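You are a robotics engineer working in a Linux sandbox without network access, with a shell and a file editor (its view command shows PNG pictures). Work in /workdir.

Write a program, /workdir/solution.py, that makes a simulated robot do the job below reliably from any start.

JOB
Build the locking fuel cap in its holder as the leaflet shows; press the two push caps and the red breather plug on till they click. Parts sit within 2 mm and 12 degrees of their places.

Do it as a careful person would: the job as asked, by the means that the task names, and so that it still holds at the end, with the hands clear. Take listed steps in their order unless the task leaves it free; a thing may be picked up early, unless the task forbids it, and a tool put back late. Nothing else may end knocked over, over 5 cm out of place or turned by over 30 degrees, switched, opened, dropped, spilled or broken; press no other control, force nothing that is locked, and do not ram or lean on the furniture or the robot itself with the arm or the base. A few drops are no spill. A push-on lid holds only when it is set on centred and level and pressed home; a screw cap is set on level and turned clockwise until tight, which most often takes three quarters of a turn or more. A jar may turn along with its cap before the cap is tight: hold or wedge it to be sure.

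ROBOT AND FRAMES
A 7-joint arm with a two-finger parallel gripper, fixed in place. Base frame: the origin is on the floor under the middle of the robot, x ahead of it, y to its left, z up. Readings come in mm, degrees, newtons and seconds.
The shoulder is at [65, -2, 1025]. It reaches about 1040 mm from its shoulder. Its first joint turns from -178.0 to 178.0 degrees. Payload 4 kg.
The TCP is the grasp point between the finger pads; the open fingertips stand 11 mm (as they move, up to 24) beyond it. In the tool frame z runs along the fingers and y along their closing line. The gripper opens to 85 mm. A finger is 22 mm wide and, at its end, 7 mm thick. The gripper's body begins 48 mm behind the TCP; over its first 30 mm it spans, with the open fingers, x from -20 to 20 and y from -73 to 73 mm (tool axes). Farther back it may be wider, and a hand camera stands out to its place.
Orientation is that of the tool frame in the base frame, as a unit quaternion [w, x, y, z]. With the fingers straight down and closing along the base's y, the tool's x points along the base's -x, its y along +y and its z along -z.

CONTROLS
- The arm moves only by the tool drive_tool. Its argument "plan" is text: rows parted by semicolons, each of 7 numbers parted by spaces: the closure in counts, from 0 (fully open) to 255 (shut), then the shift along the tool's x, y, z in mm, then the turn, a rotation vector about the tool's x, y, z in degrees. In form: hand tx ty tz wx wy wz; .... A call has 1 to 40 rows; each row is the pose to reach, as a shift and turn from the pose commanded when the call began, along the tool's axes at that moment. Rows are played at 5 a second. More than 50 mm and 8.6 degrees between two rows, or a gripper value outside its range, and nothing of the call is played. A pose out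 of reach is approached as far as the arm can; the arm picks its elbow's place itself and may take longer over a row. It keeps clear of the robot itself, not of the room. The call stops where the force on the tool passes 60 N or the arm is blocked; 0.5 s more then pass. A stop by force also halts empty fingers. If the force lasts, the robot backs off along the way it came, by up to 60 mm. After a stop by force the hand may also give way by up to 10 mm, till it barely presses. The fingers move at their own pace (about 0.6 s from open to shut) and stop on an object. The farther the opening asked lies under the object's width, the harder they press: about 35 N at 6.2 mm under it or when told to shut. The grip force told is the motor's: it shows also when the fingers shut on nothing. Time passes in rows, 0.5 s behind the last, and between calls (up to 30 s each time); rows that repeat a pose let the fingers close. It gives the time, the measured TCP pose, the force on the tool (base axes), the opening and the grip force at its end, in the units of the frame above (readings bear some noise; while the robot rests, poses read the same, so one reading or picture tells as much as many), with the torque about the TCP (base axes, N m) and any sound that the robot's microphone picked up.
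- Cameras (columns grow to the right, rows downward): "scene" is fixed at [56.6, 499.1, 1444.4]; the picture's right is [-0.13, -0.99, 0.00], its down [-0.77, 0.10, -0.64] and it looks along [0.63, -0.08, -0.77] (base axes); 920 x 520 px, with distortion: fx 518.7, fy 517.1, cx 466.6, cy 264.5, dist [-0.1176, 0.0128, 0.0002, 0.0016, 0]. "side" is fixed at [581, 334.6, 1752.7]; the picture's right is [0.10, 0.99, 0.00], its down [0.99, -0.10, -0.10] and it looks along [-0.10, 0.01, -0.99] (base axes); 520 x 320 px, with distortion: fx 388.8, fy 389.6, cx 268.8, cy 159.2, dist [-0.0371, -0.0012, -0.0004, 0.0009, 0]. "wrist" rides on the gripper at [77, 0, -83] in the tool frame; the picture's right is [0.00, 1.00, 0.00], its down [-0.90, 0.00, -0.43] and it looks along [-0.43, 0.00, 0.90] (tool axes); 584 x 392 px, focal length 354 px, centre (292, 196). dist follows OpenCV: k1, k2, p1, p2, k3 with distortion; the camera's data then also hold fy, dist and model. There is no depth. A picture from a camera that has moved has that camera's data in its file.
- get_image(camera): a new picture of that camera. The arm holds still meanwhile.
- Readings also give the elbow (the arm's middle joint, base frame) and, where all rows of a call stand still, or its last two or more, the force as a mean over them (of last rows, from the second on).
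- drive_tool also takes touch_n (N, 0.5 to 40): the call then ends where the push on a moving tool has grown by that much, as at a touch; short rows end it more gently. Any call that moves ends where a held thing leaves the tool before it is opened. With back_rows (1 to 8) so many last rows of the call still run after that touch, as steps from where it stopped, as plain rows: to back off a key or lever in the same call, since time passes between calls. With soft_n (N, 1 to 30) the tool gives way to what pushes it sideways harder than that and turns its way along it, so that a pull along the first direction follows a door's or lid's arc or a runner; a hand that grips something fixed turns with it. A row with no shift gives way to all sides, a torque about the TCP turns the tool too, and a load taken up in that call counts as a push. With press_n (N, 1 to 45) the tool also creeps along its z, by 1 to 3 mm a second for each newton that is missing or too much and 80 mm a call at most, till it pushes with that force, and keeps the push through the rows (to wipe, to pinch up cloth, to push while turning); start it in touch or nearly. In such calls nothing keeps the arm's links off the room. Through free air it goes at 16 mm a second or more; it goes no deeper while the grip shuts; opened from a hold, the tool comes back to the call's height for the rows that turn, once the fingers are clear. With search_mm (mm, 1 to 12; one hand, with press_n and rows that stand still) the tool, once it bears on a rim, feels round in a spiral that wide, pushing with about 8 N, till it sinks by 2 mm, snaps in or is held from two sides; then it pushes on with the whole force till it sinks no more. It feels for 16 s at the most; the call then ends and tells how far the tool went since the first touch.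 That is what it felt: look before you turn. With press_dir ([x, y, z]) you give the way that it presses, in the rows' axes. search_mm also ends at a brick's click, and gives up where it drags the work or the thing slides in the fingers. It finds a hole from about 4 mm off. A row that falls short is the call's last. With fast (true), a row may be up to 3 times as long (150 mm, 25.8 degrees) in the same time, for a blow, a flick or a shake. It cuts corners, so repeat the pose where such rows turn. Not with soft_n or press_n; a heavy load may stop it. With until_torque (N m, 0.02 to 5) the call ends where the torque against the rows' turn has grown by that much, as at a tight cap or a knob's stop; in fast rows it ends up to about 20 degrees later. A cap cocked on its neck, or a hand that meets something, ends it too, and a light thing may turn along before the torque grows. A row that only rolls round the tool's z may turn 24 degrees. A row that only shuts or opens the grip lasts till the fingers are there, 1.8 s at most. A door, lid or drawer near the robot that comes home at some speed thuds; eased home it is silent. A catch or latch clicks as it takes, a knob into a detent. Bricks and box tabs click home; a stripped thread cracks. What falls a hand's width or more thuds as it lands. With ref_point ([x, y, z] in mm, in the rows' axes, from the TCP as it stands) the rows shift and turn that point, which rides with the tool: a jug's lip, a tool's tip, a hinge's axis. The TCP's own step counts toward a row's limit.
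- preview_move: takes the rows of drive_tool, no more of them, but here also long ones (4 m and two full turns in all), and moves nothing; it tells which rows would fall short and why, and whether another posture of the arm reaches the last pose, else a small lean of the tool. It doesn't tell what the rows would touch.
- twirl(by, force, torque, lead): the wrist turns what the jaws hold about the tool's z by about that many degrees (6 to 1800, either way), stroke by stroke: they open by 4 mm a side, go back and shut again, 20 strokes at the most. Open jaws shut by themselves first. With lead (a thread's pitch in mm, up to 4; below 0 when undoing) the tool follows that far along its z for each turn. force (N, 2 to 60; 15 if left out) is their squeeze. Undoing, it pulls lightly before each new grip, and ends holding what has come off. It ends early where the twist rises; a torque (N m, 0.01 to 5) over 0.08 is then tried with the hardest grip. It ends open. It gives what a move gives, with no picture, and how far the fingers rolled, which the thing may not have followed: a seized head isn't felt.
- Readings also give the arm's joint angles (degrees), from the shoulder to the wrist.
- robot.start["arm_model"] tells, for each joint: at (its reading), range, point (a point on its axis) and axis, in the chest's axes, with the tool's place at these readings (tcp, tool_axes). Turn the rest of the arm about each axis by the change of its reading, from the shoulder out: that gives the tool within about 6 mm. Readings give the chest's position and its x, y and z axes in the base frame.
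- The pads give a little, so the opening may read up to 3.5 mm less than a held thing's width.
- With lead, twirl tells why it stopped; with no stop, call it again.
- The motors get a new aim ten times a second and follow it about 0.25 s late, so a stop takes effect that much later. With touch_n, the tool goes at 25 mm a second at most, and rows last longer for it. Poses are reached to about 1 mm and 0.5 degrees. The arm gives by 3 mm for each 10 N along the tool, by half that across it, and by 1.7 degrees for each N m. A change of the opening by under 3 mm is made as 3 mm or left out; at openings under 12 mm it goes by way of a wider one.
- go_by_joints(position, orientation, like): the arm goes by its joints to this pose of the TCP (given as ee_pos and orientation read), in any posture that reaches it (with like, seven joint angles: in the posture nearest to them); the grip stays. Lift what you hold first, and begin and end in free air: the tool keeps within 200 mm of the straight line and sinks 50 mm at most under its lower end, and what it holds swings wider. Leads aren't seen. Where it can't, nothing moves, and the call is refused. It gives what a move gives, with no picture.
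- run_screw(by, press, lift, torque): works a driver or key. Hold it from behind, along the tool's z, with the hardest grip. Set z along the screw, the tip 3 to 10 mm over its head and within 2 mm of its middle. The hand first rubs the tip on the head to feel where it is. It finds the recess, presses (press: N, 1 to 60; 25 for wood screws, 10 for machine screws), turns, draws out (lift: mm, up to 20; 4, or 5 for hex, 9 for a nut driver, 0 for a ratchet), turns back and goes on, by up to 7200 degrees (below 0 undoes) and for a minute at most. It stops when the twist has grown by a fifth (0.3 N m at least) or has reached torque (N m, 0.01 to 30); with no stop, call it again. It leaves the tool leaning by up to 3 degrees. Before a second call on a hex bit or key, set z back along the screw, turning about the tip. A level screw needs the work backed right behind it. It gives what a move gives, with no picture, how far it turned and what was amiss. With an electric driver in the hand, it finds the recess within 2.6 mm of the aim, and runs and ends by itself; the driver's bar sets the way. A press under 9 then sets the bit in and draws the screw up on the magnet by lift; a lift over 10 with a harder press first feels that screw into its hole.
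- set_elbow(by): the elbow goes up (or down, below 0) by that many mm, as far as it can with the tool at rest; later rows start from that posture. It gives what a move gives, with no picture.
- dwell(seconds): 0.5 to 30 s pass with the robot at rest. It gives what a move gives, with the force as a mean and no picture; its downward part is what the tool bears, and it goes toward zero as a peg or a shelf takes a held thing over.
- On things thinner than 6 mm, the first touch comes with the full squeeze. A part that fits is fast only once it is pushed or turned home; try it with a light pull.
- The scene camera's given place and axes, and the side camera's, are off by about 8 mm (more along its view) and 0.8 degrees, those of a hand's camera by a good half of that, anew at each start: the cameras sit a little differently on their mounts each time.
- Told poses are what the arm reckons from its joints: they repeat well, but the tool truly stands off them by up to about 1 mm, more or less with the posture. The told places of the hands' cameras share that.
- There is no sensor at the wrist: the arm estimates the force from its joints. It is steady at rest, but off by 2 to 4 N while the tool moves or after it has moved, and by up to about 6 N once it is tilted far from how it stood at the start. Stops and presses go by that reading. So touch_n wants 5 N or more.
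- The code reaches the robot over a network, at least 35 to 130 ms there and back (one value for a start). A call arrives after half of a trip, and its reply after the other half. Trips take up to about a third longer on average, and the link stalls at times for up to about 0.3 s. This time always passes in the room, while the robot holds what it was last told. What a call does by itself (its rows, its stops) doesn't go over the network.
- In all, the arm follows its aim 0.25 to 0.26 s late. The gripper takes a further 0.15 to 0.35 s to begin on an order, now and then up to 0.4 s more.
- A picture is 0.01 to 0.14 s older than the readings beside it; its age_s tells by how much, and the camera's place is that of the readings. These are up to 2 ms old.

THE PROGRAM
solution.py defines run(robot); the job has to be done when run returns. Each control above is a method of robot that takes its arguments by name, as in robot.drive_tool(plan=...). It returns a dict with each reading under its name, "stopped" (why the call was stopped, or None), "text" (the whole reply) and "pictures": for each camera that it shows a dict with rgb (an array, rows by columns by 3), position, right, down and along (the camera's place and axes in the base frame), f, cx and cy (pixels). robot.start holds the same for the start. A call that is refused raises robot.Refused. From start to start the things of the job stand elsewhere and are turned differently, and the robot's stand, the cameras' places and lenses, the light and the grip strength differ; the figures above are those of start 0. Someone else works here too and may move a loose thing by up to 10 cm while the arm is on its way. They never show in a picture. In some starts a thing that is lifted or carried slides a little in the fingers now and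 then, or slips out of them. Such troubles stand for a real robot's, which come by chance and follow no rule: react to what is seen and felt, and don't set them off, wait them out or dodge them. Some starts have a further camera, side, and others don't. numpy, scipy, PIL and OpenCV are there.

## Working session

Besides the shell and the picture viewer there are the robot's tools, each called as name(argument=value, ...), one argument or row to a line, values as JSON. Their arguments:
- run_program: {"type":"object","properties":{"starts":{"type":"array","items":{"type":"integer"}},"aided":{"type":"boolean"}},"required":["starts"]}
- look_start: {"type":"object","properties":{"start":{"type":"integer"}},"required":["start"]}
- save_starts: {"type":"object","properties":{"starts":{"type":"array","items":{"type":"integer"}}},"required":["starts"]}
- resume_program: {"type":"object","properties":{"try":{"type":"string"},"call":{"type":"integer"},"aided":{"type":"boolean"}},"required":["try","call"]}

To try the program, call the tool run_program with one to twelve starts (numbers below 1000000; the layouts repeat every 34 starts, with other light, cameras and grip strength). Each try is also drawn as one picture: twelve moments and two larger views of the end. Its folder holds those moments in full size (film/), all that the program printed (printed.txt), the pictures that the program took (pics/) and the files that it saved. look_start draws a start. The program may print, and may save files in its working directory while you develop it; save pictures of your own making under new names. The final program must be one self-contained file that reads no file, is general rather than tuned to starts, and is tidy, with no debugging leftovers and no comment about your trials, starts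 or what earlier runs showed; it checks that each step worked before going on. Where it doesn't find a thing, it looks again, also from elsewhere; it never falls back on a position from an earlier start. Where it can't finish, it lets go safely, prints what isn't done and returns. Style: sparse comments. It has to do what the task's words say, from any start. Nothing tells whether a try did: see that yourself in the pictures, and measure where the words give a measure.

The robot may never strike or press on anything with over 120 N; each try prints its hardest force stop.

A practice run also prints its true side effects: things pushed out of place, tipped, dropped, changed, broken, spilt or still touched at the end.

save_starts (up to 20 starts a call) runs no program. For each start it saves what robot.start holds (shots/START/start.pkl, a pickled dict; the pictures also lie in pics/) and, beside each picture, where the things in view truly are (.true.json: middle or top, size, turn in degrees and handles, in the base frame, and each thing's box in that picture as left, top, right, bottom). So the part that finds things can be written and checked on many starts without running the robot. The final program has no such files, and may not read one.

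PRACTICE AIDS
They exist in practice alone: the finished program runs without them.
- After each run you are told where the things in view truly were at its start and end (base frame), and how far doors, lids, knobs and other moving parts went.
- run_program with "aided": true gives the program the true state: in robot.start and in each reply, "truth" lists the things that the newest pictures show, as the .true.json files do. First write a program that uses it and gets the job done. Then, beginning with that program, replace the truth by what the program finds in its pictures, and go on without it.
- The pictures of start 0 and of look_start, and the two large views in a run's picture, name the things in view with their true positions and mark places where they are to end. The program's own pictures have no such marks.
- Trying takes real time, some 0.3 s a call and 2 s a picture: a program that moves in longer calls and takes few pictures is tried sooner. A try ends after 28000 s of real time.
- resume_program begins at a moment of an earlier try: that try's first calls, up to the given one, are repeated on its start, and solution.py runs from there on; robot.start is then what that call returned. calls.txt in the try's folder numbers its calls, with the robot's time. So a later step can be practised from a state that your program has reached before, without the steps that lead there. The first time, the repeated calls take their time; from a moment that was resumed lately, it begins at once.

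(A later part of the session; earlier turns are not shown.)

```bash
cd /workdir && cat src/c_parts.py src/h_hand.py
```

```text
POST, PIN, OPEN = 14.5, 15.0, 85.0
CORNERS = np.array([(-1, -1), (1, -1), (1, 1), (-1, 1)])
BOLTS = CORNERS * (53, 36)
PLATE_TOP, BOARD_TOP, PEDESTAL_TOP = 8.0, 12.0, 20.0


def holder_shape():
    s = Shape(2).block((-61, 61), (-45, 45), (0, PLATE_TOP)).cone(44, PLATE_TOP, 16.7, rims=(1,))
    s.cone(40, PLATE_TOP, 16.7, cut=True, rims=(1,))
    for at in BOLTS:
        s.cone(4.2, PLATE_TOP, 10.8, at, rims=(1,))
    return s


def shell_shape():
    s = Shape(1.2).cone(39, 0, 12.5, rims=(1,)).cone(36.2, 5, 12.5, cut=True, rims=(1,))
    s.cone(21.6, 5, 18, rims=(1,)).cone(21.6, 18, 19, top=20.4, rims=(1,)).cone(18, 5, 19, cut=True, rims=(1,))
    s.cone(10.1, 5, 25.8, rims=(1,)).cone(7.1, 5, 25.8, cut=True, rims=(1,))
    s.block((-10.5, 10.5), (-1.7, 1.7), (5, 25.8), cut=True)
    for y in (-POST, POST):
        s.cone(2, 5, 45, (0, y), rims=()).cone(2, 45, 46.1, (0, y), top=1.3, rims=(1,))
    return s


def barrel_shape():
    s = Shape(0.7).cone(6.8, 0, 20.4).block((-3.5, 3.5), (-1.25, 1.25), (20.4, 29.8))
    for z in np.arange(5) * 3.0 + 5.2:
        s.block((-8.8, 8.8), (-1.3, 1.3), (z, z + 1), edges=False)
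    for x in (-8.8, 8.8):
        for y in (-1.3, 1.3):
            s.line((x, y, 5.2), (x, y, 18.2))
    return s


def spring_shape():
    section = [(0.17, 1), (0.64, 1.23), (0.9, 1.58), (1, 2), (1, 4), (0.9, 4.42), (0.64, 4.77), (0.17, 5)]
    return Shape(1.5).lathe([(23.1 + r, z) for r, z in section]).lathe([(23.1 - r, z) for r, z in section], cut=True)


def plate_shape():
    return Shape(1.5).cone(30, 0, 2.3).cone(22.4, 0, 2.3, cut=True)


def gasket_shape():
    s = Shape(1.5).cone(28, 0, 1, top=29, rims=(1,)).cone(29, 1, 4.4, rims=(1,)).cone(29, 4.4, 5.4, top=28, rims=(1,))
    return s.cone(22, 0, 4.4, cut=True, rims=(1,)).cone(22, 4.4, 5.4, top=22.8, cut=True, rims=(1,)).ring(22, 0.01)


def body_shape():
    s = Shape().cone(21, 0, 10.9).cone(10.3, 0, 10.9, cut=True)
    s.block((-22, 22), (-7.4, 7.4), (7, 10.9), cut=True).ring(21, 7).ring(10.3, 7)
    for side in (-1, 1):
        s.cone(4.15, 10.9, 17.3, (0, side * POST)).cone(2.45, 0, 17.3, (0, side * POST), cut=True)
        s.cone(1.8, 7, 14, (side * PIN, 0), rims=(0,)).cone(1.8, 14, 15, (side * PIN, 0), top=1.1, rims=(1,))
    return s


def cam_shape():
    return Shape(0.6).cone(6.6, 0, 10).block((-3.7, 3.7), (-1.65, 1.65), (0, 10), cut=True)


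def latch_shape():
    outline = [(-7.7, 0), (12.2, 0), (12.2, 1.9), (5, 10), (-7.7, 10)]
    return Shape(0.7).prism(outline, -7, 7).cone(2.05, 0, 10, cut=True)


def cover_shape():
    s = Shape().cone(21, 0, 2.4).cone(4.15, 0, 2.4, cut=True)
    for y in (-POST, POST):
        s.cone(2.35, 0, 2.4, (0, y), cut=True)
    return s


def cap_shape():
    s = Shape(0.6).cone(5.9, 0, 6.5, rims=(0,)).lathe([(5.9, 6.5), (5.5, 7.7), (4.7, 8.6), (2.3, 9.6)])
    return s.cone(2, 0, 7, cut=True, rims=(0,))


def plug_shape():
    s = Shape(0.6).cone(3.6, 0, 2.8).cone(6.95, 2.8, 10.9).cone(6.95, 10.9, 12, top=6)
    return s.cone(1.2, 4, 12, cut=True)


class Kind:
    """A kind of part. Its core lies inside the solid; tint is its colour against white, shade its contrast."""

    def __init__(self, name, shape, radius, height, core, tint, shade=0, period=0, rests=()):
        self.name, self.shape, self.radius, self.height = name, shape.finish(), radius, height
        self.core, self.tint, self.shade, self.period = circle(*core), np.array(tint), shade, period
        self.hull = np.vstack([shape.points, Z * height, (0, 0, 0)])
        self.middle, self.large = X * (self.hull[:, 0].min() + self.hull[:, 0].max()) / 2 + Z * height / 2, radius > 15
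        self.seated, self.shows_swing, self.traps = 0.55, True, []
        self.mark = (self.core, self.tint) if norm(tint) > 0.5 else None
        self.rests = [self.grounded(T) for T in (np.eye(4), *rests)]

    def grounded(self, T):
        """The pose shifted so that the part rests over the origin."""
        return moved(T, -np.r_[apply(T, self.middle)[:2], apply(T, self.hull)[:, 2].min()])

    def likeness(self, tone):
        """How well tones, taken against white and the surroundings, suit this kind. Glare takes colour away."""
        strength = np.clip(tone[..., :2] @ self.tint / (self.tint @ self.tint + 1e-9), 0.55, 1.3)
        miss = norm(tone[..., :2] - strength[..., None] * self.tint) / (0.09 + 0.25 * norm(self.tint) + 0.06 * (self.shade < 0))
        return np.exp(-miss ** 4 / 2) * (np.clip(tone[..., 2] * self.shade / 0.2, 0, 1) if self.shade else 1)

    def random_pose(self, middle, steepness, rng):
        """A pose with the middle at this point, tipped by chance from one of the ways to rest."""
        rest, tip = self.rests[rng.integers(len(self.rests))], rng.normal(0, 18 if self.large else 28, 2) * steepness
        return pose(middle, (*tip, 0)) @ spin(Z, rng.uniform(0, 360)) @ placed(rest, 0) @ shift(*-self.middle)

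    def resting_poses(self, at):
        """Every way to rest over this point, in lists of one attitude each."""
        for rest in self.rests:
            period = 360 if abs(rest[2, 2]) < 0.5 else self.period
            yield [pose(at, Z * yaw) @ rest for yaw in range(0, period or 1, 3 if self.large else 15)]


HOLDER, SHELL = holder_shape().finish(), shell_shape().finish()
BOARD = Shape(6).block((-95, 95), (-95, 95), (0, BOARD_TOP)).finish()
LEAFLET = Shape(6).prism([(0, 0), (190, 0), (139, 265)], -210, 210).finish()
STEEL, BRASS, WOOD, GREEN = (-0.08, 0.1), (0.17, -0.65), (0.17, -0.14), (-0.21, 0.0)
UPTURNED, LYING = spin(X, 180), spin(Y, -90)
BARREL = Kind("barrel", barrel_shape(), 6.8, 29.8, (4, 17), STEEL, period=180, rests=[LYING @ spin(Z, a) for a in (55, 90, 125, 0)])
SPRING = Kind("spring", spring_shape(), 24.2, 6, (23.3, 3), (0.03, 0.02), shade=-1)
PLATE = Kind("plate", plate_shape(), 30, 2.3, (26, 1), BRASS)
GASKET = Kind("gasket", gasket_shape(), 29, 5.4, (25.5, 3), (-0.65, -0.35))
BODY = Kind("body", body_shape(), 21, 17.3, (17, 5), STEEL, period=180, rests=[UPTURNED])
CAM = Kind("cam", cam_shape(), 6.6, 10, (4.6, 9.5), (0, 0), shade=1, period=180, rests=[LYING @ spin(Z, a) for a in (0, 60, 120)])
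LATCH = Kind("latch", latch_shape(), 7, 10, (4, 6), BRASS, period=360, rests=[UPTURNED, LYING, spin(X, 90), spin(X, -90)])
COVER = Kind("cover", cover_shape(), 21, 2.4, (9, 1), (-0.02, 0.04), period=180)
CAP = Kind("cap", cap_shape(), 5.9, 9.6, (3.5, 5), (-0.05, 0.08), shade=-1, rests=[UPTURNED, LYING])
PLUG = Kind("plug", plug_shape(), 6.95, 12, (4, 7), (0.8, 0), rests=[UPTURNED, LYING])
RINGS = (SPRING, PLATE, GASKET)
BARREL.shows_swing = CAP.shows_swing = False
# In its tower the barrel shows few edges, but its brass wafers show in the slots.
BARREL.seated, SPRING.seated, PLATE.seated, GASKET.seated = 0.25, 0.62, 0.78, 0.7
BARREL.mark = np.array(list(itertools.product((-8.3, -7.5, 7.5, 8.3), (-0.6, 0, 0.6), [18.2]))), np.array(BRASS)
# Poses in the shell's frame where a fallen part catches: in the trough, on the inner wall, against the posts.
BARREL.traps = [spin(Z, a) @ pose((28, 14, 15.5), 90 * X) @ spin(Z, b) for a in range(0, 360, 10) for b in (0, 60, 120)]
BARREL.traps += [T @ pose(28 * Z, 180 * X) for T in BARREL.traps]
SPRING.traps = [pose(13 * Z, 19 * way) for way in circle(1, 0, 18)]
BODY.traps = [spin(Z, a) @ pose((6, 0, 37), 68 * Y) @ spin(Z, b) for a in (0, 180) for b in range(0, 180, 8)]


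def fingertip(width):
    """How far the fingertips stand beyond the TCP at this opening."""
    return np.sqrt(57.5 ** 2 - (width - 11) ** 2 / 4) - 33.4


def fingers_shape(width):
    s, tip = Shape(50), fingertip(width)
    for side in (-1, 1):
        for half, inner, outer, end in ((11.5, 0.2, 7.5, 0.5), (8.5, 7, 14.5, -7.5), (14, 1, 60, -38)):
            ys = sorted((side * (width / 2 + inner), side * (width / 2 + outer)))
            s.block((-half, half), ys, (tip - 60, tip + end))
    return s.finish()


@functools.lru_cache(256)
def hand_points(width):
    """Points on the outside of the fingers, the palm, the camera and the wrist, in the tool's frame."""
    fingers = [(x, side * (width / 2 + out), fingertip(width) - back) for x in np.linspace(-11, 11, 9)
               for out, back in ((0, 0), (3.5, 0), (7, 0), (14.5, 8), (24, 35)) for side in (-1, 1)]
    flanks = [(x, side * (width / 2 + out), fingertip(width) - back) for x in (-11, 11)
              for out in (0, 3.5, 7) for back in range(3, 37, 3) for side in (-1, 1)]
    palm = [(x, y, z) for x in (-20, 20) for y in np.linspace(-1, 1, 9) * (56 + width / 5) for z in (-48, -78)]
    camera = [(x, y, z) for x in (50, 75, 100) for y in np.linspace(-45, 45, 5) for z in (-70, -92, -115)]
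    return np.vstack([fingers, flanks, palm, camera, *(circle(47, z) for z in range(-90, -341, -35))])


class Grip:
    """A way to hold a part: the width, the lowest and highest place for the fingertips, and the hand's yaws.

    The grip lies offset along the part's x and leans that way by roll. The fingers open wider by gap and keep air
    under them; with air below 0 they scrape the ground. In the shell they stay above floor. A part that may turn
    in the grip gets as narrow as least.
    """

    def __init__(self, width, low, high, yaws=(0,), offset=0, tilt=0, roll=0, gap=14, air=0.5, floor=0, least=None):
        self.width, self.low, self.high, self.offset, self.roll = width, low, high, offset, roll
        self.gap, self.air, self.floor, self.least = gap, air, floor, least or width
        self.yaws, self.tilts = [yaw + flip for yaw in yaws for flip in (0, 180)], range(-tilt, tilt + 1, 5)


class Step:
    """A part's seat in the shell's frame. The part engages depth above it and, till it is pressed, stands proud."""

    def __init__(self, kind, seat, grips, depth, turns=(0,), parent=None, proud=0):
        self.kind, self.grips, self.depth, self.parent, self.proud = kind, grips, depth, parent, proud
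        self.seats = [seat @ spin(Z, turn + flip) for turn in turns for flip in range(0, 360, kind.period or 180)]


ANY = range(0, 180, 15)
CAP_GRIPS, LATCH_GRIPS = [Grip(11.8, 2.5, 4, floor=39.5)], [Grip(14, 5, 6.5, offset=3, floor=30.7)]
# The gasket is taken by its wall, so that it stays round; on its pedestal only a leaning hand gets deep enough.
GASKET_GRIPS = [Grip(9.7, 0.6, 1.2, (90,), offset=24.2, floor=19.4),
                Grip(9.7, -0.8, -0.4, (90,), offset=22.8, roll=25, gap=8, air=-3.1, floor=13.3)]
STEPS = [
    Step(BARREL, shift(z=5), [Grip(7, 22.3, 24, (90,), floor=26.8)], 21),
    Step(SPRING, shift(z=5), [Grip(48.4, 1.5, 3.5, tilt=20, floor=13)], 14, ANY),
    Step(PLATE, shift(z=11), [Grip(60, -2.6, 0.3, tilt=20, air=-2.6, floor=13.5)], 8, ANY),
    Step(GASKET, shift(z=13.2), GASKET_GRIPS, 7, proud=4.3),
    Step(BODY, shift(z=19), [Grip(42, 2.5, 4.5, ANY, tilt=20, floor=20)], 27),
    Step(CAM, shift(z=26), [Grip(13.2, 6, 7, (90,), floor=35)], 9, parent=BARREL),
    Step(LATCH, shift(PIN + 0.3, 0, 26), LATCH_GRIPS, 8, parent=BODY),
    Step(LATCH, spin(Z, 180) @ shift(PIN + 0.3, 0, 26), LATCH_GRIPS, 8, parent=BODY),
    Step(COVER, shift(z=36.4), [Grip(42, -2, 0.3, ANY, tilt=20, air=-2, floor=36.7)], 9.8),
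    Step(CAP, shift(0, POST, 38.8), CAP_GRIPS, 7.4, (90,), proud=1.4),
    Step(CAP, shift(0, -POST, 38.8), CAP_GRIPS, 7.4, (90,), proud=1.4),
    Step(PLUG, shift(z=36.1), [Grip(13.9, 4.5, 7, floor=39.5)], 2.8, (90,), parent=COVER, proud=1.2),
]
# Grips that serve only to move a standing part to where the hand can take it well.
CARRYING_GRIPS = {
    BARREL: [Grip(13.6, 8, 14, (0, -30, -15, 15, 30), tilt=40), Grip(17.6, 8, 12, (90,), tilt=40)],
    SPRING: [Grip(48.4, 1, 3.5, tilt=40)],
    PLATE: [Grip(60, -2.6, 0.5, tilt=40, air=-2.6)],
    GASKET: [Grip(9.7, 0.6, 1.2, (90,), offset=24.2, tilt=30), GASKET_GRIPS[1]],
    BODY: [Grip(42, 2, 5.5, ANY, tilt=40)],
    CAM: [Grip(13.2, 3, 7, ANY, tilt=40)],
    LATCH: [Grip(14, 3, 6.5, tilt=40), Grip(19.9, 0.5, 0.8, (90,), offset=2.25)],
    COVER: [Grip(42, -2, 0.5, ANY, tilt=40, air=-2)],
    CAP: [Grip(11.8, 1.5, 4.5, tilt=40)],
    PLUG: [Grip(13.9, 4, 8, tilt=40)],
}




class Trouble(Exception):
    """Something didn't go as planned, and may be tried again."""


class Failure(Exception):
    """The job can't go on."""


def fingertips_at(yaw, tilt, along, width):
    """The tool pose that puts the fingertips' edge, that far along it, on the origin."""
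    return spin(Z, yaw) @ DOWN @ spin(Y, tilt) @ shift(-along, 0, -fingertip(width))


class Grasp:
    """The tool's pose T on a part whose pose is frame. The part is put down upright, or else turned by swing."""

    def __init__(self, kind, frame, T, grip, cost, swing=None):
        self.kind, self.frame, self.T, self.grip, self.cost, self.swing = kind, frame, T, grip, cost, swing
        self.width, self.give, self.opening = grip.width, grip.high - grip.low, OPEN

    @property
    def held(self):
        return inv(self.T) @ self.frame


def standing_grasps(part, grips, offsets=(0,)):
    """Grasps on a part that stands or leans. A tilted hand takes it near the fingertips' lower corner."""
    for grip in grips:
        turns = [0] if part.kind.period else range(0, 360 if grip.offset else 180, 15)
        frames = [part.T @ spin(Z, turn) for turn in turns]
        ways = [(tilt, np.clip(-tilt / 2, -6, 6)) for tilt in grip.tilts if tilt] + [(0, along) for along in offsets]
        for frame, yaw, (tilt, along) in itertools.product(frames, grip.yaws, ways):
            T = frame @ pose((grip.offset, 0, grip.low), Y * grip.roll) @ fingertips_at(yaw, tilt, along, grip.width)
            cost = (abs(tilt) or abs(along) * 2) + abs(wrap(yaw - grip.yaws[0], 180)) / 10
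            yield Grasp(part.kind, frame, T, grip, cost + grip.roll)


def righting_grasps(part):
    """Grasps for a swing that stands a lying part up, lays an upturned one down, or tips a large one over."""
    kind, ground, finals = part.kind, part.points[:, 2].min(), (70, 65)
    if part.tilt < 135:
        at = np.r_[apply(part.T, np.minimum(kind.middle, 10))[:2], max(ground + 2.5, part.middle[2] - 6)]
        ways = itertools.product([heading(part.T[:3, 2]) + 180], [-5.5], (-15, -10, -5, 0))
    elif kind.large:
        at, finals = np.r_[part.middle[:2], ground + 9], (76, 72)
        ways = itertools.product(range(0, 360, 15), [3], [-40])
    else:
        at = np.r_[part.middle[:2], ground + 4]
        ways = itertools.product([heading(part.T[:3, 0]) + 180] if kind.period else range(0, 360, 15), [-3.5], (-20, -10, 0))
    for (yaw, along, tilt), final in itertools.product(ways, finals):
        width = np.ptp(part.points @ apply(spin(Z, yaw), Y))
        T = moved(fingertips_at(yaw, tilt, along, width), at)
        yield Grasp(kind, part.T, T, Grip(width, 0, 2.5), 90 - final + tilt, final - tilt)


def shifting_grasps(part):
    """Grasps that only carry a part away from what hems it in. Taken askew, it turns in the fingers."""
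    kind, axes, points = part.kind, part.T[:3, :3], part.points
    waist = kind.hull[norm(kind.hull[:, :2]) > kind.radius - 0.3, 2]
    heights = waist.min() + np.ptp(waist) * np.array([0.5] if kind.large else [0.5, 0.25, 0.75])
    first = heading(axes[:, 0 if abs(axes[2, 2]) > 0.9 else 2])
    for yaw, roll in itertools.product(first + np.arange(0, 360, 15), (0, -12, 12, -25, 25)):
        frame = spin(Z, yaw) @ spin(X, roll)
        span, (x, y, z) = points @ frame[:3, 1], abs(frame[:3, 1] @ axes)
        skew = np.degrees(np.arccos(min(max(y if kind is LATCH else np.hypot(x, y), z * (not kind.large)), 1)))
        if kind.large and skew > 13:
            continue
        grip = Grip(np.ptp(span), 0, 6 if z > 0.9 or kind is LATCH else 2.5, least=None if kind.large else min(kind.height, 2 * kind.radius))
        for height in heights[:3 if z < 0.35 else 1]:
            at = apply(part.T, (kind.middle[0], 0, height))
            at += frame[:3, 1] * (span.min() + grip.width / 2 - at @ frame[:3, 1])
            for tilt, along in itertools.product((0, -15, 15, -30, 30, -45, 45), (0, -5, 5, -8, 8, -10, 10)):
                T = placed(frame, at) @ fingertips_at(0, tilt, along, grip.width) @ shift(z=4)
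                cost = skew + abs(roll) + abs(tilt) / 3 + along ** 2 * (0.3 + skew / 60) + abs(height - heights[0])
                yield Grasp(kind, part.T, T, grip, cost, 0)


class Hand:
    """Plans free poses and ways for the hand among the things on the bench."""

    def __init__(self, arm, eye, scene):
        self.arm, self.eye, self.scene, self.failed = arm, eye, scene, []

    def awkwardness(self, T):
        spare, bend, roll = self.arm.posture(T)
        turn = abs(roll - self.arm.posture(self.arm.aim)[2])
        return turn / 60 + abs(roll) / 40 + abs(bend - 70) / 15 + 100 / max(spare, 5) + 100 * (not self.arm.reaches(T))

    def travel(self, goal, load=np.zeros((0, 3))):
        """Goes to the pose over all things, with the points of a load in the tool's frame."""
        arm, rise, routes = self.arm, self.scene.obstacles(), []
        points, direct = np.vstack([hand_points(arm.width), load]), [arm.aim] + arm.line(arm.aim, goal, 40)
        floor = self.scene.bench + (20 if len(load) else 46)
        for inward in (0, 30, 70, 120, 200):
            bulge = inward * np.sqrt(abs(np.sin(np.linspace(0, np.pi, len(direct)))))
            rows = [moved(T, -arm.outward(T[:3, 3]) * by) for T, by in zip(direct, bulge)]
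            needs = [max(rise(p, 15) + 8, floor - p[:, 2].min(), 0) for p in (apply(T, points) for T in rows)]
            rows = [moved(T, Z * max(needs[max(k - 1, 0):k + 2])) for k, T in enumerate(rows)]
            routes.append((sum(not arm.reaches(T, 3) for T in rows) * 100 + max(needs) + inward / 5, rows))
        if not arm.follow(min(routes, key=lambda route: route[0])[1] + [goal]):
            raise Trouble(arm.mishap)

    def look_twice(self, at, whim=0):
        """Two close views of this point: from above, then more from another side. With whim, from other places."""
        self.arm.grip(OPEN)
        rise, points, options, views = self.scene.obstacles(), hand_points(OPEN), [], []
        for lean, tilt, yaw in itertools.product((0, 15, 30, 45), (0, -20), range(0, 360, 30)):
            for distance in (155, 185, 230):
                T = self.eye.viewpoint(at, distance, yaw, tilt, np.cross(self.arm.outward(at), Z) * lean)
                if self.arm.reaches(T, 15) and rise(apply(T, points), 12) < -12:
                    options.append((T, (T @ self.eye.mount)[:3, 2], distance / 5 + lean / 10 + whim * self.scene.rng.random()))
                    break
        for steep in (25, 45):
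            def cost(option):
                T, way, base = option
                apart = min([angle_between(way, view.cam[:3, 2]) for view in views] + [45])
                return base + abs(angle_between(way, -Z) - steep) / 2 - apart + self.awkwardness(T)
            if not options:
                raise Trouble("there is no free place to look from")
            self.travel(min(options, key=cost)[0])
            views.append(self.eye.look())
        return views

    def feasible(self, part, grasps):
        """Those of the grasps that are in reach and free, raised and opened to suit, the easiest first."""
        rise, found = self.scene.obstacles(but=part), []
        for grasp in sorted(grasps, key=lambda grasp: grasp.cost):
            if sum(other.cost < grasp.cost for other in found) >= 8:
                break
            if not (self.arm.reaches(grasp.T) and self.arm.reaches(moved(grasp.T, 50 * Z), 4)):
                continue
            options = []
            for risk, gap, margin in ((45, 4, 0.5), (30, 6, 1), (12, 10, 2), (3, 14, 3), (0, 14, 7)):
                gap = min(gap, grasp.grip.gap)
                points = np.vstack([hand_points(grasp.width), hand_points(grasp.width + gap)])
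                margins = np.where(points[:, 2] < -40, 15, margin)
                lift = max(rise(apply(grasp.T, points), margins) + grasp.grip.air, 0)
                if lift > grasp.give:
                    break
                options.append((risk + 20 * lift / grasp.give, lift, gap))
            if options:
                cost, lift, gap = min(options)
                grasp.T, grasp.opening, grasp.give = moved(grasp.T, Z * lift), grasp.width + gap, grasp.give - lift
                failures = sum(norm((T - grasp.T)[:3, 3]) < 10 and abs(T[:3, 1] @ grasp.T[:3, 1]) > 0.9 for T in self.failed)
                grasp.cost += cost + self.awkwardness(grasp.T) + 25 * failures
                found.append(grasp)
        return sorted(found, key=lambda grasp: grasp.cost)

    def seat_for(self, grasp, seats):
        """The easiest of these equal seats, in the shell's frame, for a part held so; None if there is none."""
        rise, points, found = self.scene.obstacles(), hand_points(grasp.width + 5), []
        for seat in seats:
            T = self.scene.shell @ seat @ inv(grasp.held)
            above = moved(T, 60 * Z)
            if self.arm.reaches(T) and self.arm.reaches(above) and rise(apply(above, points), 8) < 5:
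                found.append((self.awkwardness(T), seat))
        return min(found, key=lambda item: item[0], default=(0, None))[1]

    def landing(self, grasp, part=None):
        """A free tool pose that puts the part down on the bare bench; None if there is none."""
        scene, kind = self.scene, grasp.kind
        attitude = inv(grasp.held) if grasp.swing is None else grasp.T @ spin(Y, grasp.swing)
        rise, points = scene.obstacles(but=part), np.vstack([hand_points(grasp.width + gap) for gap in (0, grasp.grip.gap)])
        spots = [np.r_[self.arm.base[:2] + way[:2] * out, scene.bench] for way in circle(1, 0, 150) for out in range(420, 670, 20)]
        spots = [at for at in spots if scene.inside(at) > kind.radius + 40 and rise(at[None], kind.radius + 35) <= 0]
        for at in sorted(spots, key=lambda at: norm(at - self.arm.now[:3, 3]) + abs(norm((at - self.arm.base)[:2]) - 550))[:60]:
            found = []
            for yaw in range(0, 360, 15):
                T = moved(kind.grounded(spin(Z, yaw) @ attitude @ grasp.held), at) @ inv(grasp.held)
                lift = max(rise(apply(T, points), 15), 0)
                if lift < (9 if kind.large else 3) and self.arm.reaches(T, 30) and self.arm.reaches(moved(T, 70 * Z)):
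                    sequels = righting_grasps(Part(kind, T @ grasp.held)) if grasp.swing == 0 else ()
                    cost = self.awkwardness(T) + min((self.awkwardness(sequel.T) for sequel in sequels), default=0)
                    found.append((cost, moved(T, Z * lift)))
            if found:
                return min(found, key=lambda item: item[0])[1]
        return None
```

```bash
cd /workdir && cat src/e_arm.py dbg.py x9.py sm.py rs.py hu.py mm.py; ls runs | tail -8
```

```text
DOWN = spin(Y, 180)


def hand_pose(at, yaw, lean=(0, 0, 0)):
    """The tool pointing down, turned by yaw, then swung by the level rotation vector lean."""
    return pose(at, lean) @ spin(Z, yaw) @ DOWN


def yaw_and_lean(T):
    axis = np.cross(-Z, T[:3, 2])
    lean = axis / max(norm(axis), 1e-9) * angle_between(-Z, T[:3, 2])
    return yaw_of(pose(turn=-lean) @ T @ DOWN), lean


class Arm:
    """Drives the tool to poses in the base frame and keeps track of what was commanded."""

    def __init__(self, robot):
        self.robot, self.closure, self.clicks = robot, 0, 0
        self.read(robot.start)
        self.aim = self.now
        model = robot.start["arm_model"]
        joints = np.array(model["point"]) + robot.start["chest position"]
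        self.base = np.r_[joints[0, :2], joints[1, 2]]
        self.upper, self.fore = norm(joints[3] - joints[1]), norm(joints[5] - joints[3])
        self.hand = norm(np.add(model["tcp"], robot.start["chest position"]) - joints[5])

    def read(self, reply):
        w, x, y, z = reply["orientation"]
        self.reply, self.width = reply, reply["gripper_width"]
        self.now = pose(reply["ee_pos"], Rotation.from_quat([x, y, z, w]).as_rotvec(degrees=True))
        heard = [line for line in reply.get("text", "").splitlines() if line.startswith("heard")]
        self.clicks += any("snap" in line or "click" in line for line in heard)

    @property
    def mishap(self):
        return "a part slipped out" if "left the tool" in (self.reply["stopped"] or "") else "the arm was stopped"

    def outward(self, at):
        return np.r_[(at - self.base)[:2], 0] / norm((at - self.base)[:2])

    def posture(self, T):
        """With the elbow up: the reach to spare, the wrist's bend and the hand's roll at this pose."""
        to_wrist = T[:3, 3] - self.hand * T[:3, 2] - self.base
        span, out = norm(to_wrist), np.r_[to_wrist[:2], 0] / norm(to_wrist[:2])
        sag = np.arccos(np.clip((span ** 2 + self.fore ** 2 - self.upper ** 2) / (2 * span * self.fore), -1, 1))
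        pitch = np.arctan2(to_wrist[2], to_wrist @ out) - sag
        fore = out * np.cos(pitch) + Z * np.sin(pitch)
        hinge = np.cross(fore, T[:3, 2])
        bend = angle_between(fore, T[:3, 2]) * np.sign(hinge @ np.cross(Z, out))
        return self.upper + self.fore - span, bend, heading([-hinge @ T[:3, 1], hinge @ T[:3, 0]])

    def reaches(self, T, spare=10):
        left, bend, roll = self.posture(T)
        return spare < left < 370 and 22 < bend < 110 and abs(roll) < 165

    def play(self, poses, **how):
        """Plays the poses as rows; False if the call ended early."""
        for k in range(0, len(poses), 40):
            rows = [inv(self.aim) @ T for T in poses[k:k + 40]]
            plan = ";".join("%d %.2f %.2f %.2f %.3f %.3f %.3f" % (self.closure, *T[:3, 3], *turn_of(T)) for T in rows)
            self.read(self.robot.drive_tool(plan=plan, **how))
            self.aim = poses[k:k + 40][-1]
            if self.reply["stopped"] or "out of reach" in self.reply["text"]:
                self.aim = self.now
                return False
        return True

    def line(self, start, end, step):
        """Rows from start to end that keep the wrist's roll inside its range."""
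        (yaw0, lean0), (yaw1, lean1) = yaw_and_lean(start), yaw_and_lean(end)
        roll0, roll1 = self.posture(start)[2], self.posture(end)[2]
        if start is self.aim:
            roll0 += 360 * round((self.reply["joint angles"][6] - roll0) / 360)
        if abs(roll1 - roll0) > 340:
            roll1 = roll0
        turn = roll1 - roll0 + wrap(yaw1 - yaw0 - roll1 + roll0)
        way = end[:3, 3] - start[:3, 3]
        n = int(max(norm(way) / step, (abs(turn) + norm(lean1 - lean0)) / 8.3)) + 1
        return [hand_pose(start[:3, 3] + way * t, yaw0 + turn * t, lean0 + (lean1 - lean0) * t)
                for t in np.arange(1, n + 1) / n]

    def follow(self, poses, step=45.0):
        """Goes through the poses in free air."""
        rows = []
        for start, end in zip([self.aim] + poses, poses):
            rows += self.line(start, end, step)
        done = self.play(rows)
        miss = inv(self.aim) @ self.now
        trust = 1.0 if norm(miss[:3, 3]) > 1.8 or norm(turn_of(miss)) > 0.8 else 0.3
        self.aim = self.aim @ pose(miss[:3, 3] * trust, turn_of(miss) * trust)
        return done

    def slide(self, by, step=10.0, **how):
        n = int(norm(np.asarray(by, float)) / step) + 1
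        return self.play([moved(self.aim, np.multiply(by, (k + 1) / n)) for k in range(n)], **how)

    def lift(self, by):
        """Rises straight up, also after a stop on the way."""
        goal = self.now[2, 3] + by
        for _ in range(2):
            if self.slide(Z * (goal - self.aim[2, 3]), 8):
                break

    def grip(self, width):
        self.closure = int(np.clip(round(255 - 3 * width), 0, 255))
        self.play([self.aim] * 2)

    def push(self, force, **how):
        """Presses straight down from where the tool is."""
        self.play([self.aim] * 8, press_n=force, press_dir=(-self.aim[2, :3]).tolist(), **how)
        self.aim = self.now

    def unwind(self, azimuth):
        """Brings the arm into its plain posture, elbow up, high over the bench at this bearing."""
        T = hand_pose(self.base + apply(spin(Z, azimuth), (520, 0, 35)), azimuth - 90)
        x, y, z, w = Rotation.from_matrix(T[:3, :3]).as_quat()
        try:
            self.read(self.robot.go_by_joints(position=T[:3, 3].tolist(), orientation=[w, x, y, z],
                                              like=[azimuth, 20, 0, 85, 0, 80, 90]))
            self.aim = self.now
        except self.robot.Refused:
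            self.follow([T])


import pickle as _pk, time as _tm, traceback as _tb
np.set_printoptions(suppress=True, precision=2, linewidth=200)
_G = dict(n=0, truth=None, pic=None, log=[], ctx=[], t=0, job=None)
_NAME = {'fuel cap barrel':'barrel','seal spring':'spring','seal plate':'plate','rubber gasket':'gasket','latch body':'body','drive cam':'cam','brass latch':'latch','latch cover':'cover','push cap':'cap','breather plug':'plug','fuel cap shell':'shell'}
_SKIP = ('time_s','ee_pos','orientation','force','ft_torque','gripper_width','finger_force','joint angles','elbow','chest position','chest axes',"joints allow a turn about the tool's z of",'mean force','stops so far')
_F = []
def _p(*a):
    _F.append(' '.join(str(x) for x in ('%4d %5.0f' % (_G['n'], _G['t']), ' ' * len(_G['ctx'])) + a))
class _Spy:
    def __init__(s, r): s.r = r; s.start = r.start; s.Refused = r.Refused
    def __getattr__(s, k):
        def f(**a):
            _G['n'] += 1; out = getattr(s.r, k)(**a); _G['t'] = out.get('time_s', _G['t'])
            if k == 'get_image': _G['truth'] = out.get('truth'); _G['pic'] = out['pictures'][a['camera']]
            else:
                extra = [l[:130] for l in out['text'].split('\n') if l.split(':')[0] not in _SKIP and l.strip()]
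                how = {q: v for q, v in a.items() if q not in ('plan', 'press_dir')}
                if out['stopped'] or extra or (how and k == 'drive_tool'): _p('.', how if k == 'drive_tool' else k, 'z', out['ee_pos'][2], 'F', out['force'], 'w', out['gripper_width'], out['stopped'] or '', extra or '')
            return out
        return f
def _tr(kind, at):
    c = [t for t in _G['truth'] or [] if _NAME.get(t['name']) == kind]
    if not c: return ''
    t = min(c, key=lambda t: norm(np.array(t['centre']) - at))
    return 'TRUE d%s yaw %s tilt %s foot %s' % ((np.array(t['centre']) - at).round(1), t['yaw'], t['tilt'], t['foot_top_z'][0])
def _wrap(cls, name, before=None, after=None):
    f = getattr(cls, name)
    def g(*a, **k):
        if before: _p(name, before(*a, **k))
        _G['ctx'].append(name)
        try: out = f(*a, **k)
        except Trouble as e:
            if not getattr(e, 'told', 0): e.told = 1; _p('TROUBLE', e, 'pic', len(_G['log']) - 1)
            raise
        finally: _G['ctx'].pop()
        if after: _p(name, '->', after(out, *a, **k))
        return out
    setattr(cls, name, g)
_look = Eye.look
def _lk(s):
    v = _look(s); j = _G['job']; g = j and j.grasp; v.index = len(_G['log'])
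    _G['log'].append(dict({k: x for k, x in _G['pic'].items() if k != 'rgb'}, jpg=cv2.imencode('.jpg', v.rgb, [1, 97, cv2.IMWRITE_JPEG_SAMPLING_FACTOR, cv2.IMWRITE_JPEG_SAMPLING_FACTOR_444])[1], tag='/'.join(_G['ctx']), kind=g.kind.name if g else j and j.todo and j.todo[0].kind.name, w=s.arm.width, cam=v.cam, tool=v.tool, truth=_G['truth'], n=_G['n'],
        held=g.held if g else None, shell=j and j.scene and j.scene.shell, holder=j and j.scene and j.scene.holder, assembly=j and j.scene and [T for _, T in j.scene.assembly], white=j and j.scene and j.scene.white))
    return v
Eye.look = _lk
_fit = fit
def fit(views, shape, prior, *a, **k):
    T, q = _fit(views, shape, prior, *a, **k)
    if _G['ctx'] and _G['ctx'][-1] in ('take', 'measure_load', 'shell_in', 'check_seated') or _G['ctx'][-1:] == ['measure_shell'] and shape is not HOLDER:
        _G['fits'] = _G.get('fits', []) + [(q, prior, T)]
        if _G['ctx'][-1] != 'check_seated':
            _p(_G['ctx'][-1], 'fit pic', views[-1].index, 'q %.2f' % q, 'd', (inv(prior) @ T)[:3, 3], 'r', turn_of(inv(prior) @ T))
    return T, q
_ps = lambda p: '%s %.2f at %s yaw %.0f tilt %.0f %s' % (p.kind.name, p.score, p.T[:3, 3], yaw_of(p.T), p.tilt, _tr(p.kind.name, p.middle))
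_wrap(Job, 'set_up', after=lambda o, j: 'holder %s yaw %.1f fault %s %s flats %d leaflet %s loose %s' % (j.scene.holder[:3, 3], yaw_of(j.scene.holder), j.eye.fault[:3, 3], turn_of(j.eye.fault), len(j.scene.flats), j.scene.leaflet is not None, [(p.kind.name, round(p.score, 2)) for p in j.scene.loose]))
_wrap(Job, 'advance', before=lambda j, s: '======== %d ' % (12 - len(j.todo)) + s.kind.name)
_wrap(Job, 'search_for', before=lambda j, k, near, e: (k.name, e), after=lambda o, j, k, near, e: [_ps(p) for p in j.scene.loose if p.kind is k])
_wrap(Scene, 'hunt', after=lambda o, s, v, *a: _ps(o) + ' pic %d' % v[1].index)
_wrap(Scene, 'examine', after=lambda o, s, v, p: _ps(o) + ' pic %d' % v[1].index)
_wrap(Job, 'take', before=lambda j, p, g: 'tilt %.0f yaw %.0f open %.0f give %.1f cost %.0f swing %.0f posture %s' % (norm(yaw_and_lean(g.T)[1]), yaw_and_lean(g.T)[0], g.opening, g.give, g.cost, g.swing or 0, np.array(j.arm.posture(g.T))), after=lambda o, j, p, g: 'w %.1f f %.1f' % (j.arm.width, j.arm.reply['finger_force']))
_wrap(Job, 'measure_load'); _wrap(Scene, 'shell_in'); _wrap(Scene, 'measure_shell')
_wrap(Job, 'align', after=lambda o, j, s, seat: 'goal z %.1f now-goal %s' % (o[2, 3], (j.arm.now - o)[:2, 3]))
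_wrap(Job, 'insert'); _wrap(Scene, 'examine_seat', after=lambda o, s, v, k, seat, d: '%.2f d %s tilt %.0f pic %d %s' % (o.score, (inv(s.shell @ seat) @ o.T)[:3, 3], o.tilt, v[1].index, _tr(k.name, apply(s.shell @ seat, k.middle)))); _wrap(Job, 'make_room', before=lambda j, p: ''); _wrap(Job, 'press', before=lambda j, s: 'home z %.1f' % (j.scene.shell[2, 3] + s.seats[0][2, 3] + s.kind.height + fingertip(47 if s.kind in RINGS else 0)))
_wrap(Job, 'relocate', before=lambda j, p: ''); _wrap(Job, 'put_down', before=lambda j, *a: '', after=lambda o, j, *a: _ps(j.scene.loose[-1])); _wrap(Job, 'recover', before=lambda j: ''); _wrap(Job, 'locate'); _wrap(Job, 'rummage', before=lambda *a: '')
_init = Job.__init__
def _in(j, r): _init(j, r); _G['job'] = j
Job.__init__ = _in
_run = run
def run(robot):
    try: _run(_Spy(robot))
    except Exception: _p(_tb.format_exc()); print(_tb.format_exc()[-600:])
    finally:
        _p('END'); open('log.txt', 'w').write('\n'.join(_F) + '\n'); _pk.dump(_G['log'], open('shots.pkl', 'wb'))
_play = Arm.play
def _pl(a, poses, **how):
    ok = _play(a, poses, **how)
    if ok and _G['ctx'][-1:] in (['align'], ['insert']): _p('lag', len(poses), (a.now - a.aim)[:3, 3], (a.now - poses[-1])[:3, 3])
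    return ok
Arm.play = _pl

_play2 = Arm.play
_done = {}; _R = []
def _drop(a, poses, **how):
    j = _G['job']
    if not _R: _R.append(np.random.default_rng(int(abs(a.now[0, 3] * 10 + a.now[1, 3] * 1000)) + SEED))
    if j and j.grasp and _G['ctx'][-1:] == ['align']:
        far = norm((poses[-1] - a.aim)[:2, 3]) > 30
        mode = _done.setdefault(len(j.todo), _R[0].choice(['none', 'way', 'seat'], p=[1 - WAY - SEAT, WAY, SEAT]))
        if mode == ('way' if far else 'seat'):
            _done[len(j.todo)] = 'none'
            k = int(_R[0].integers(0, len(poses))); poses = (poses + [poses[-1]] * 4)[:k + 3]
            if not far: poses = [moved(a.aim, np.r_[_R[0].normal(0, 1.2, 2), 0])] * 5; k = 2
            rows = [inv(a.aim) @ T for T in poses]
            wide = int(max(255 - 3 * (j.grasp.width + 14), 0))
            plan = ";".join("%d %.2f %.2f %.2f %.3f %.3f %.3f" % (a.closure if n < k else wide, *T[:3, 3], *turn_of(T)) for n, T in enumerate(rows))
            a.read(a.robot.drive_tool(plan=plan)); a.aim = a.now; _play2(a, [moved(a.aim, 8 * Z)] * 2); a.reply['stopped'] = 'left the tool'; _p('DROP')
            return False
    return _play2(a, poses, **how)
Arm.play = _drop
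import glob,sys,re
# compact summary: sm.py firstrun [lastrun]
a=int(sys.argv[1]); b=int(sys.argv[2]) if len(sys.argv)>2 else a
for d in sorted(glob.glob('runs/*_start*'),key=lambda d:(int(d[5:8]),int(d.split('start')[1]))):
    if not a<=int(d[5:8])<=b: continue
    try: L=open(d+'/log.txt').read().split('\n')
    except FileNotFoundError: continue
    out=[]; cur=cn=''
    for l in L:
        t=l[11:].strip()
        if t.startswith('advance'):
            k=t.split()[-1]
            n=t.split()[-2]; out.append('|'+k if (k,n)!=(cur,cn) else ''); cur=k; cn=n
        elif t.startswith('set_up'): out.append('z'+t.split(']')[0].split()[-1]+' n%d'%t.count('np.float'))
        elif t.startswith('TROUBLE'): out.append(' <'+t[12:].replace('the '+cur+' ','').replace(cur+' ','')+' @'+l[:4].strip()+'>')
        elif t.startswith('relocate'): out.append(' RELOC')
        elif t.startswith('search_for ('): out.append(' SRCH'+t[-2])
        elif 'search_mm' in t: out.append(' sp' if cur!='plug' else '')
        elif t.startswith('rummage'): out.append(' RUM')
        elif t=='DROP': out.append(' DROP')
        elif t.startswith('make_room'): out.append(' ROOM')
        elif t.startswith('examine_seat'):
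            q=float(t.split()[2]); dd=[float(x) for x in t.split('[')[1].split(']')[0].split()]
            if q<(.42 if cur=='barrel' else .62) or max(map(abs,dd[:2]))>1.3 or dd[2]>(5 if cur=='gasket' else 2.6 if cur in('cap','plug') else 1.3): out.append(' seat(%.2f %.1f %.1f %.1f p%s)'%(q,*dd,t.split('pic ')[1].split()[0]))
        elif t.startswith('examine') or t.startswith('hunt') and not L[L.index(l)+1][11:].strip().startswith('examine '):
            m=re.search(r'(\S+) at .* tilt (\d+) TRUE d\[(.*)\] yaw \S+ tilt (\d+)',t); q=float(t.split()[3])
            if m:
                dd=max(abs(float(x)) for x in m.group(3).split())
                if q<(.42 if cur=='barrel' else .55) or dd>1.9 or abs(int(m.group(2))-int(m.group(4)))>5 or int(m.group(4))>3: out.append(' '+t[:2]+'(%.2f d%.0f t%s/%s)'%(q,dd,m.group(2),m.group(4)))
            elif q<.55: out.append(' ex(%.2f)'%q)
        elif t.startswith('. ') and ('thud' in t or 'left the tool' in t and cur!='gasket' or 'reach' in t or ('stopped' in t and 'as was asked' not in t and 'left the tool' not in t)):
            out.append(' ['+('thud' if 'thud' in t else 'left' if 'left the tool' in t else t[t.index('w ')+7:][:60])+' @'+l[:4].strip()+']')
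        elif 'Traceback' in t: out.append(' CRASH')
    s=re.sub(r'\|\w+(?=\||$)','',''.join(out))
    print(d[5:],'%ss'%L[-2][:10].split()[1],s[:1100],'=>',open(d+'/printed.txt').read().strip().split('\n')[-1][:90].replace('The fuel cap is built.','OK'))
# real scene of a logged run at a picture index
from rl import *
class R: pass
def real(run,st,i):
    L=shots(run,st); idx=[k for k,l in enumerate(L) if l['tag']=='set_up']; fin=L[idx[-1]+1]; fault=inv(mk(fin).told)@fin['cam']
    V=[mk(L[k]) for k in idx if abs(L[k]['along'][2])>.995]
    for v in V: v.cam=v.told@fault
    S=Scene(fin['holder'],V[-5:]); S.find_furniture(V[-5:]); l=L[i]; S.shell=l['shell']
    S.assembly=[(sh,T) for sh,T in zip([SHELL]+[s.kind.shape for s in STEPS],l['assembly'])]
    r=R(); f='shots/%d/start.pkl'%st; r.start=pickle.load(open(f if glob.glob(f) else 'shots/0/start.pkl','rb')); a=Arm(r)
    a.aim=a.now=l['tool']; a.reply=dict(a.reply); a.reply['joint angles']=[0]*6+[a.posture(a.aim)[2]]
    return L,S,Hand(a,None,S)
# offline hunt test: hu.py run:start:idx[:kind] ...   (idx = second view)
from rs import *
from ex import scene_of
from c7 import NAME
from multiprocessing import Pool
import os,lib; lib.BL=float(os.environ.get("BL",140)); cv2.setNumThreads(1)
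def one(c):
    run,st,i=c.split(':')[:3]; i=int(i); L=shots(run,st); ls=L[i-1:i+1]; V=[mk(l) for l in ls]; S=scene_of(ls[0]); k=KN[c.split(':')[3] if c.count(':')>2 else ls[0]['kind']]
    for t in {t['name']:t for l in L for t in l['truth'] or [] if 'board' in t['name']}.values(): S.flats.append((pose((*t['centre'][:2],S.bench),Z*t['yaw']),(95,95),BOARD_TOP))
    v,w=V; A=np.c_[v.cam[:3,2],-w.cam[:3,2]]; at=v.eye+v.cam[:3,2]*np.linalg.lstsq(A,w.eye-v.eye,rcond=None)[0][0]; part=Part(k,pose(at-k.middle)); t0=time.time()
    if S.over_shell(at): S.measure_shell(V); S.rng=np.random.default_rng(int(os.environ.get('SEED',0))); p=S.examine_seat(V,k,STEPS[len(S.assembly)-1].seats[0],STEPS[len(S.assembly)-1].depth) if os.environ.get('SEAT') else S.hunt(V,k,apply(S.shell,25*Z),48,21,S.screens(part,48),int(os.environ.get('EF',1)))
    else: p=S.examine(V,part)
    t0=time.time()-t0; o=S.screens(p); F=[x.focused(k,S.white,o) for x in V]; nov=np.mean([f.agreement(f.edges(k.shape,p.T,o),p.T) for f in F])
    tr=[t for l in ls for t in l['truth'] if NAME.get(t['name'])==k.name]; t=min(tr,key=lambda t:norm(t['centre']-p.middle)) if tr else None
    txt='%s %s %.2f nov %.2f lk %.2f d %s tilt %.0f/%s at %s %.0fs'%(c,k.name,p.score,nov,S.likeness(V,k,p.T),t and (t['centre']-p.middle).round(1),p.tilt,t and t['tilt'],t and apply(inv(S.shell),t['centre']).round(),t0)
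    return txt,[overlay(x,[(k.shape,p.T)],out=256,others=o) for x in V]
if __name__=='__main__':
    with Pool(2) as P: R=P.map(one,sys.argv[1:],1)
    print('\n'.join(r[0] for r in R)); sheet([im for r in R for im in r[1]],6,'a',[c for c in sys.argv[1:] for _ in (0,1)])
# mm.py run:start:idx[:radius] ... crops round the picture's middle
from rl import *
ims=[]; C={}
for c in sys.argv[1:]:
    q=c.split(':'); L=C.get(tuple(q[:2])) or C.setdefault(tuple(q[:2]),shots(q[0],q[1])); l=L[int(q[2])]; v=mk(l); r=int(q[3]) if len(q)>3 else 120; at=(292,196)
    if len(q)>4:
        from c7 import NAME
        at=min((v.project(np.array(t['centre'])) for t in l['truth'] if NAME.get(t['name'])==q[4]),key=lambda u:norm(u-(292,196)),default=at)
    ims.append(crop(np.uint8(np.clip(v.rgb*1.2,0,255)),*at,r,160/r).copy())
sheet(ims,4,'a',sys.argv[1:])
045_start29
045_start30
046_start20
046_start26
046_start31
046_start32
046_start33
046_start35
```

```bash
cd /workdir && awk '/== 5 cam/{f=1} f' runs/046_start20/log.txt | grep -v 'fit pic\| lag ' | cut -c1-220 | head -70
```

```text
 331   601  advance ======== 5 cam
 336   610     hunt -> cam 0.78 at [561.66  39.37 751.03] yaw 90 tilt 4 TRUE d[ 0.2 -0.7  1. ] yaw -93.0 tilt 0 foot 752.0 pic 103
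 336   610    examine -> cam 0.73 at [561.93  39.87 751.29] yaw 92 tilt 0 TRUE d[ 0.1 -0.9  0.7] yaw -93.0 tilt 0 foot 752.0 pic 103
 336   610   take tilt 0 yaw -178 open 27 give 1.0 cost 3 swing 0 posture [227.55  41.71  -2.7 ]
 341   622    . {'touch_n': 8} z 780.8 F [2.1, 1.5, 0.8] w 27.5  
 344   625   take -> w 13.3 f 25.8
 349   631     DROP
 349   631     TROUBLE a part slipped out pic 107
 349   631  recover 
 350   633  advance ======== 5 cam
 355   640    examine_seat -> 0.21 d [ 0.58  0.11 -0.16] tilt 2 pic 109 TRUE d[232.4  48.8 -31.3] yaw 48.0 tilt 90 foot 739.0
 355   640    hunt -> cam 0.41 at [532.71 281.36 755.12] yaw 138 tilt 43 TRUE d[219.8  19.3 -11.8] yaw 48.0 tilt 90 foot 739.0 pic 109
 355   640    search_for ('cam', 0)
 360   658    search_for -> ['cam 0.62 at [755.51 304.82 739.29] yaw 134 tilt 0 TRUE d[-0.5 -1.8  2.7] yaw 48.0 tilt 90 foot 739.0']
 365   668     hunt -> cam 0.33 at [758.32 300.68 746.08] yaw 151 tilt 89 TRUE d[ 0.5 -1.   0.8] yaw 48.0 tilt 90 foot 739.0 pic 113
 365   668    examine -> cam 0.38 at [757.85 306.78 745.89] yaw 106 tilt 90 TRUE d[ 0.6 -0.2  1.1] yaw 48.0 tilt 90 foot 739.0 pic 113
 365   668   relocate 
 365   668    take tilt 10 yaw 46 open 27 give 1.6 cost 26 swing 80 posture [  34.4    64.23 -153.89]
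 370   680     . {'touch_n': 8} z 765.0 F [0.9, 1.5, 1.6] w 27.5  
 373   683    take -> w 9.9 f 18.2
 373   683    put_down 
 375   693     . {'touch_n': 7} z 764.9 F [2.5, 1.0, 0.5] w 9.9 stopped in row 8: the force on the tool changed by as much as was asked; the commanded pose now lies on the row's line, as far along as the tool got ["stopp
 379   698    put_down -> cam 0.00 at [644.53 259.8  747.07] yaw -42 tilt 11 TRUE d[110.6  42.3  -5. ] yaw 48.0 tilt 90 foot 739.0
 379   698  advance ======== 5 cam
 384   708     hunt -> cam 0.31 at [645.2  261.37 745.37] yaw 88 tilt 90 TRUE d[-0.3 -0.3  1.7] yaw -102.0 tilt 90 foot 740.0 pic 117
 384   708    examine -> cam 0.37 at [641.27 267.35 745.89] yaw 133 tilt 90 TRUE d[ 0.2 -0.6  1.1] yaw -102.0 tilt 90 foot 740.0 pic 117
 384   708   relocate 
 384   708    take tilt 5 yaw 73 open 27 give 2.5 cost 24 swing 75 posture [ 119.52   52.48 -126.51]
 389   724     . {'touch_n': 8} z 764.4 F [1.0, 1.7, 1.2] w 27.5  
 393   728    take -> w 9.9 f 18.0
 393   728    put_down 
 395   737     . {'touch_n': 7} z 760.1 F [0.6, 2.8, 4.3] w 9.9  
 399   742    put_down -> cam 0.00 at [633.66 283.23 743.54] yaw -30 tilt 16 TRUE d[  6.4 -22.6  -1.4] yaw -102.0 tilt 90 foot 740.0
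 399   742  advance ======== 5 cam
 404   752     hunt -> cam 0.30 at [626.18 285.61 745.78] yaw 170 tilt 91 TRUE d[-0.2 -0.6  1.3] yaw 91.0 tilt 90 foot 739.0 pic 121
 404   752    examine -> cam 0.38 at [629.72 291.31 745.88] yaw -131 tilt 90 TRUE d[-0.4 -1.6  1.1] yaw 91.0 tilt 90 foot 739.0 pic 121
 404   752   relocate 
 404   752    take tilt 5 yaw 109 open 27 give 2.5 cost 22 swing 75 posture [ 97.85  59.09 -91.28]
 409   768     . {'touch_n': 8} z 765.6 F [-0.1, 0.8, 1.4] w 27.5  
 410   768     TROUBLE the cam isn't where it was pic 123
 410   768  recover 
 412   771  advance ======== 5 cam
 417   780     hunt -> cam 0.30 at [626.13 285.58 746.07] yaw -8 tilt 91 TRUE d[-0.1 -0.8  1.1] yaw 91.0 tilt 90 foot 739.0 pic 125
 417   780    examine -> cam 0.37 at [629.07 291.63 745.88] yaw -128 tilt 90 TRUE d[ 0.1 -2.   1.1] yaw 91.0 tilt 90 foot 739.0 pic 125
 417   780   relocate 
 417   780    take tilt 5 yaw 112 open 27 give 2.5 cost 22 swing 75 posture [ 96.45  59.58 -88.64]
 422   795     . {'touch_n': 8} z 765.1 F [1.6, 1.0, 0.9] w 27.5  
 423   795     TROUBLE the cam isn't where it was pic 127
 423   795  recover 
 425   798  advance ======== 5 cam
 430   807     hunt -> cam 0.30 at [626.29 285.64 745.83] yaw 168 tilt 91 TRUE d[-0.3 -0.7  1.2] yaw 91.0 tilt 90 foot 739.0 pic 129
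 430   807    examine -> cam 0.29 at [631.05 290.88 745.89] yaw 148 tilt 90 TRUE d[ 0.2 -0.9  1.1] yaw 91.0 tilt 90 foot 739.0 pic 129
 430   807    search_for ('cam', 0)
 435   819    search_for -> ['cam 0.59 at [631.74 286.66 739.29] yaw 16 tilt 0 TRUE d[-0.7 -1.7  2.7] yaw 91.0 tilt 90 foot 739.0']
 440   829     hunt -> cam 0.31 at [626.1  285.53 745.46] yaw 167 tilt 92 TRUE d[-0.1 -0.5  1.7] yaw 91.0 tilt 90 foot 739.0 pic 133
 440   829    examine -> cam 0.33 at [632.05 290.14 745.89] yaw 131 tilt 90 TRUE d[ 0.6 -0.4  1.1] yaw 91.0 tilt 90 foot 739.0 pic 133
 440   829    search_for ('cam', 1)
 451   847    search_for -> []
 451   847    rummage 
 456   858     examine_seat -> 0.15 d [ 0.42  0.11 -0.69] tilt 2 pic 140 TRUE d[108.3  30.7 -31.3] yaw 91.0 tilt 90 foot 739.0
 456   858     hunt -> cam 0.20 at [510.2  282.81 764.84] yaw -11 tilt 94 TRUE d[124.1  -1.5 -17.5] yaw 91.0 tilt 90 foot 739.0 pic 140
 461   896     hunt -> cam 0.00 at [740.47 160.95 749.29] yaw 0 tilt 0 TRUE d[-109.5  124.    -7.3] yaw 91.0 tilt 90 foot 739.0 pic 142
 466   909     hunt -> cam 0.38 at [656.01  84.01 759.61] yaw 13 tilt 120 TRUE d[-27.2 197.3 -10.1] yaw 91.0 tilt 90 foot 739.0 pic 144
 471   923     hunt -> cam 0.00 at [493.63 129.86 748.09] yaw 0 tilt 0 TRUE d[137.4 155.1  -6.1] yaw 91.0 tilt 90 foot 739.0 pic 146
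 476   935     hunt -> cam 0.00 at [642.4   52.4  760.29] yaw 0 tilt 0 TRUE d[-11.4 232.6 -18.3] yaw 91.0 tilt 90 foot 739.0 pic 148
 481   949     hunt -> cam 0.00 at [817.81 109.26 748.09] yaw 0 tilt 0 TRUE d[-186.8  175.7   -6.1] yaw 91.0 tilt 90 foot 739.0 pic 150
 486   962     hunt -> cam 0.00 at [678.89   7.39 760.29] yaw 0 tilt 0 TRUE d[-47.9 277.6 -18.3] yaw 91.0 tilt 90 foot 739.0 pic 152
 486   962    search_for ('cam', 2)
 497   979    search_for -> []
 497   979    search_for ('cam', 3)
```

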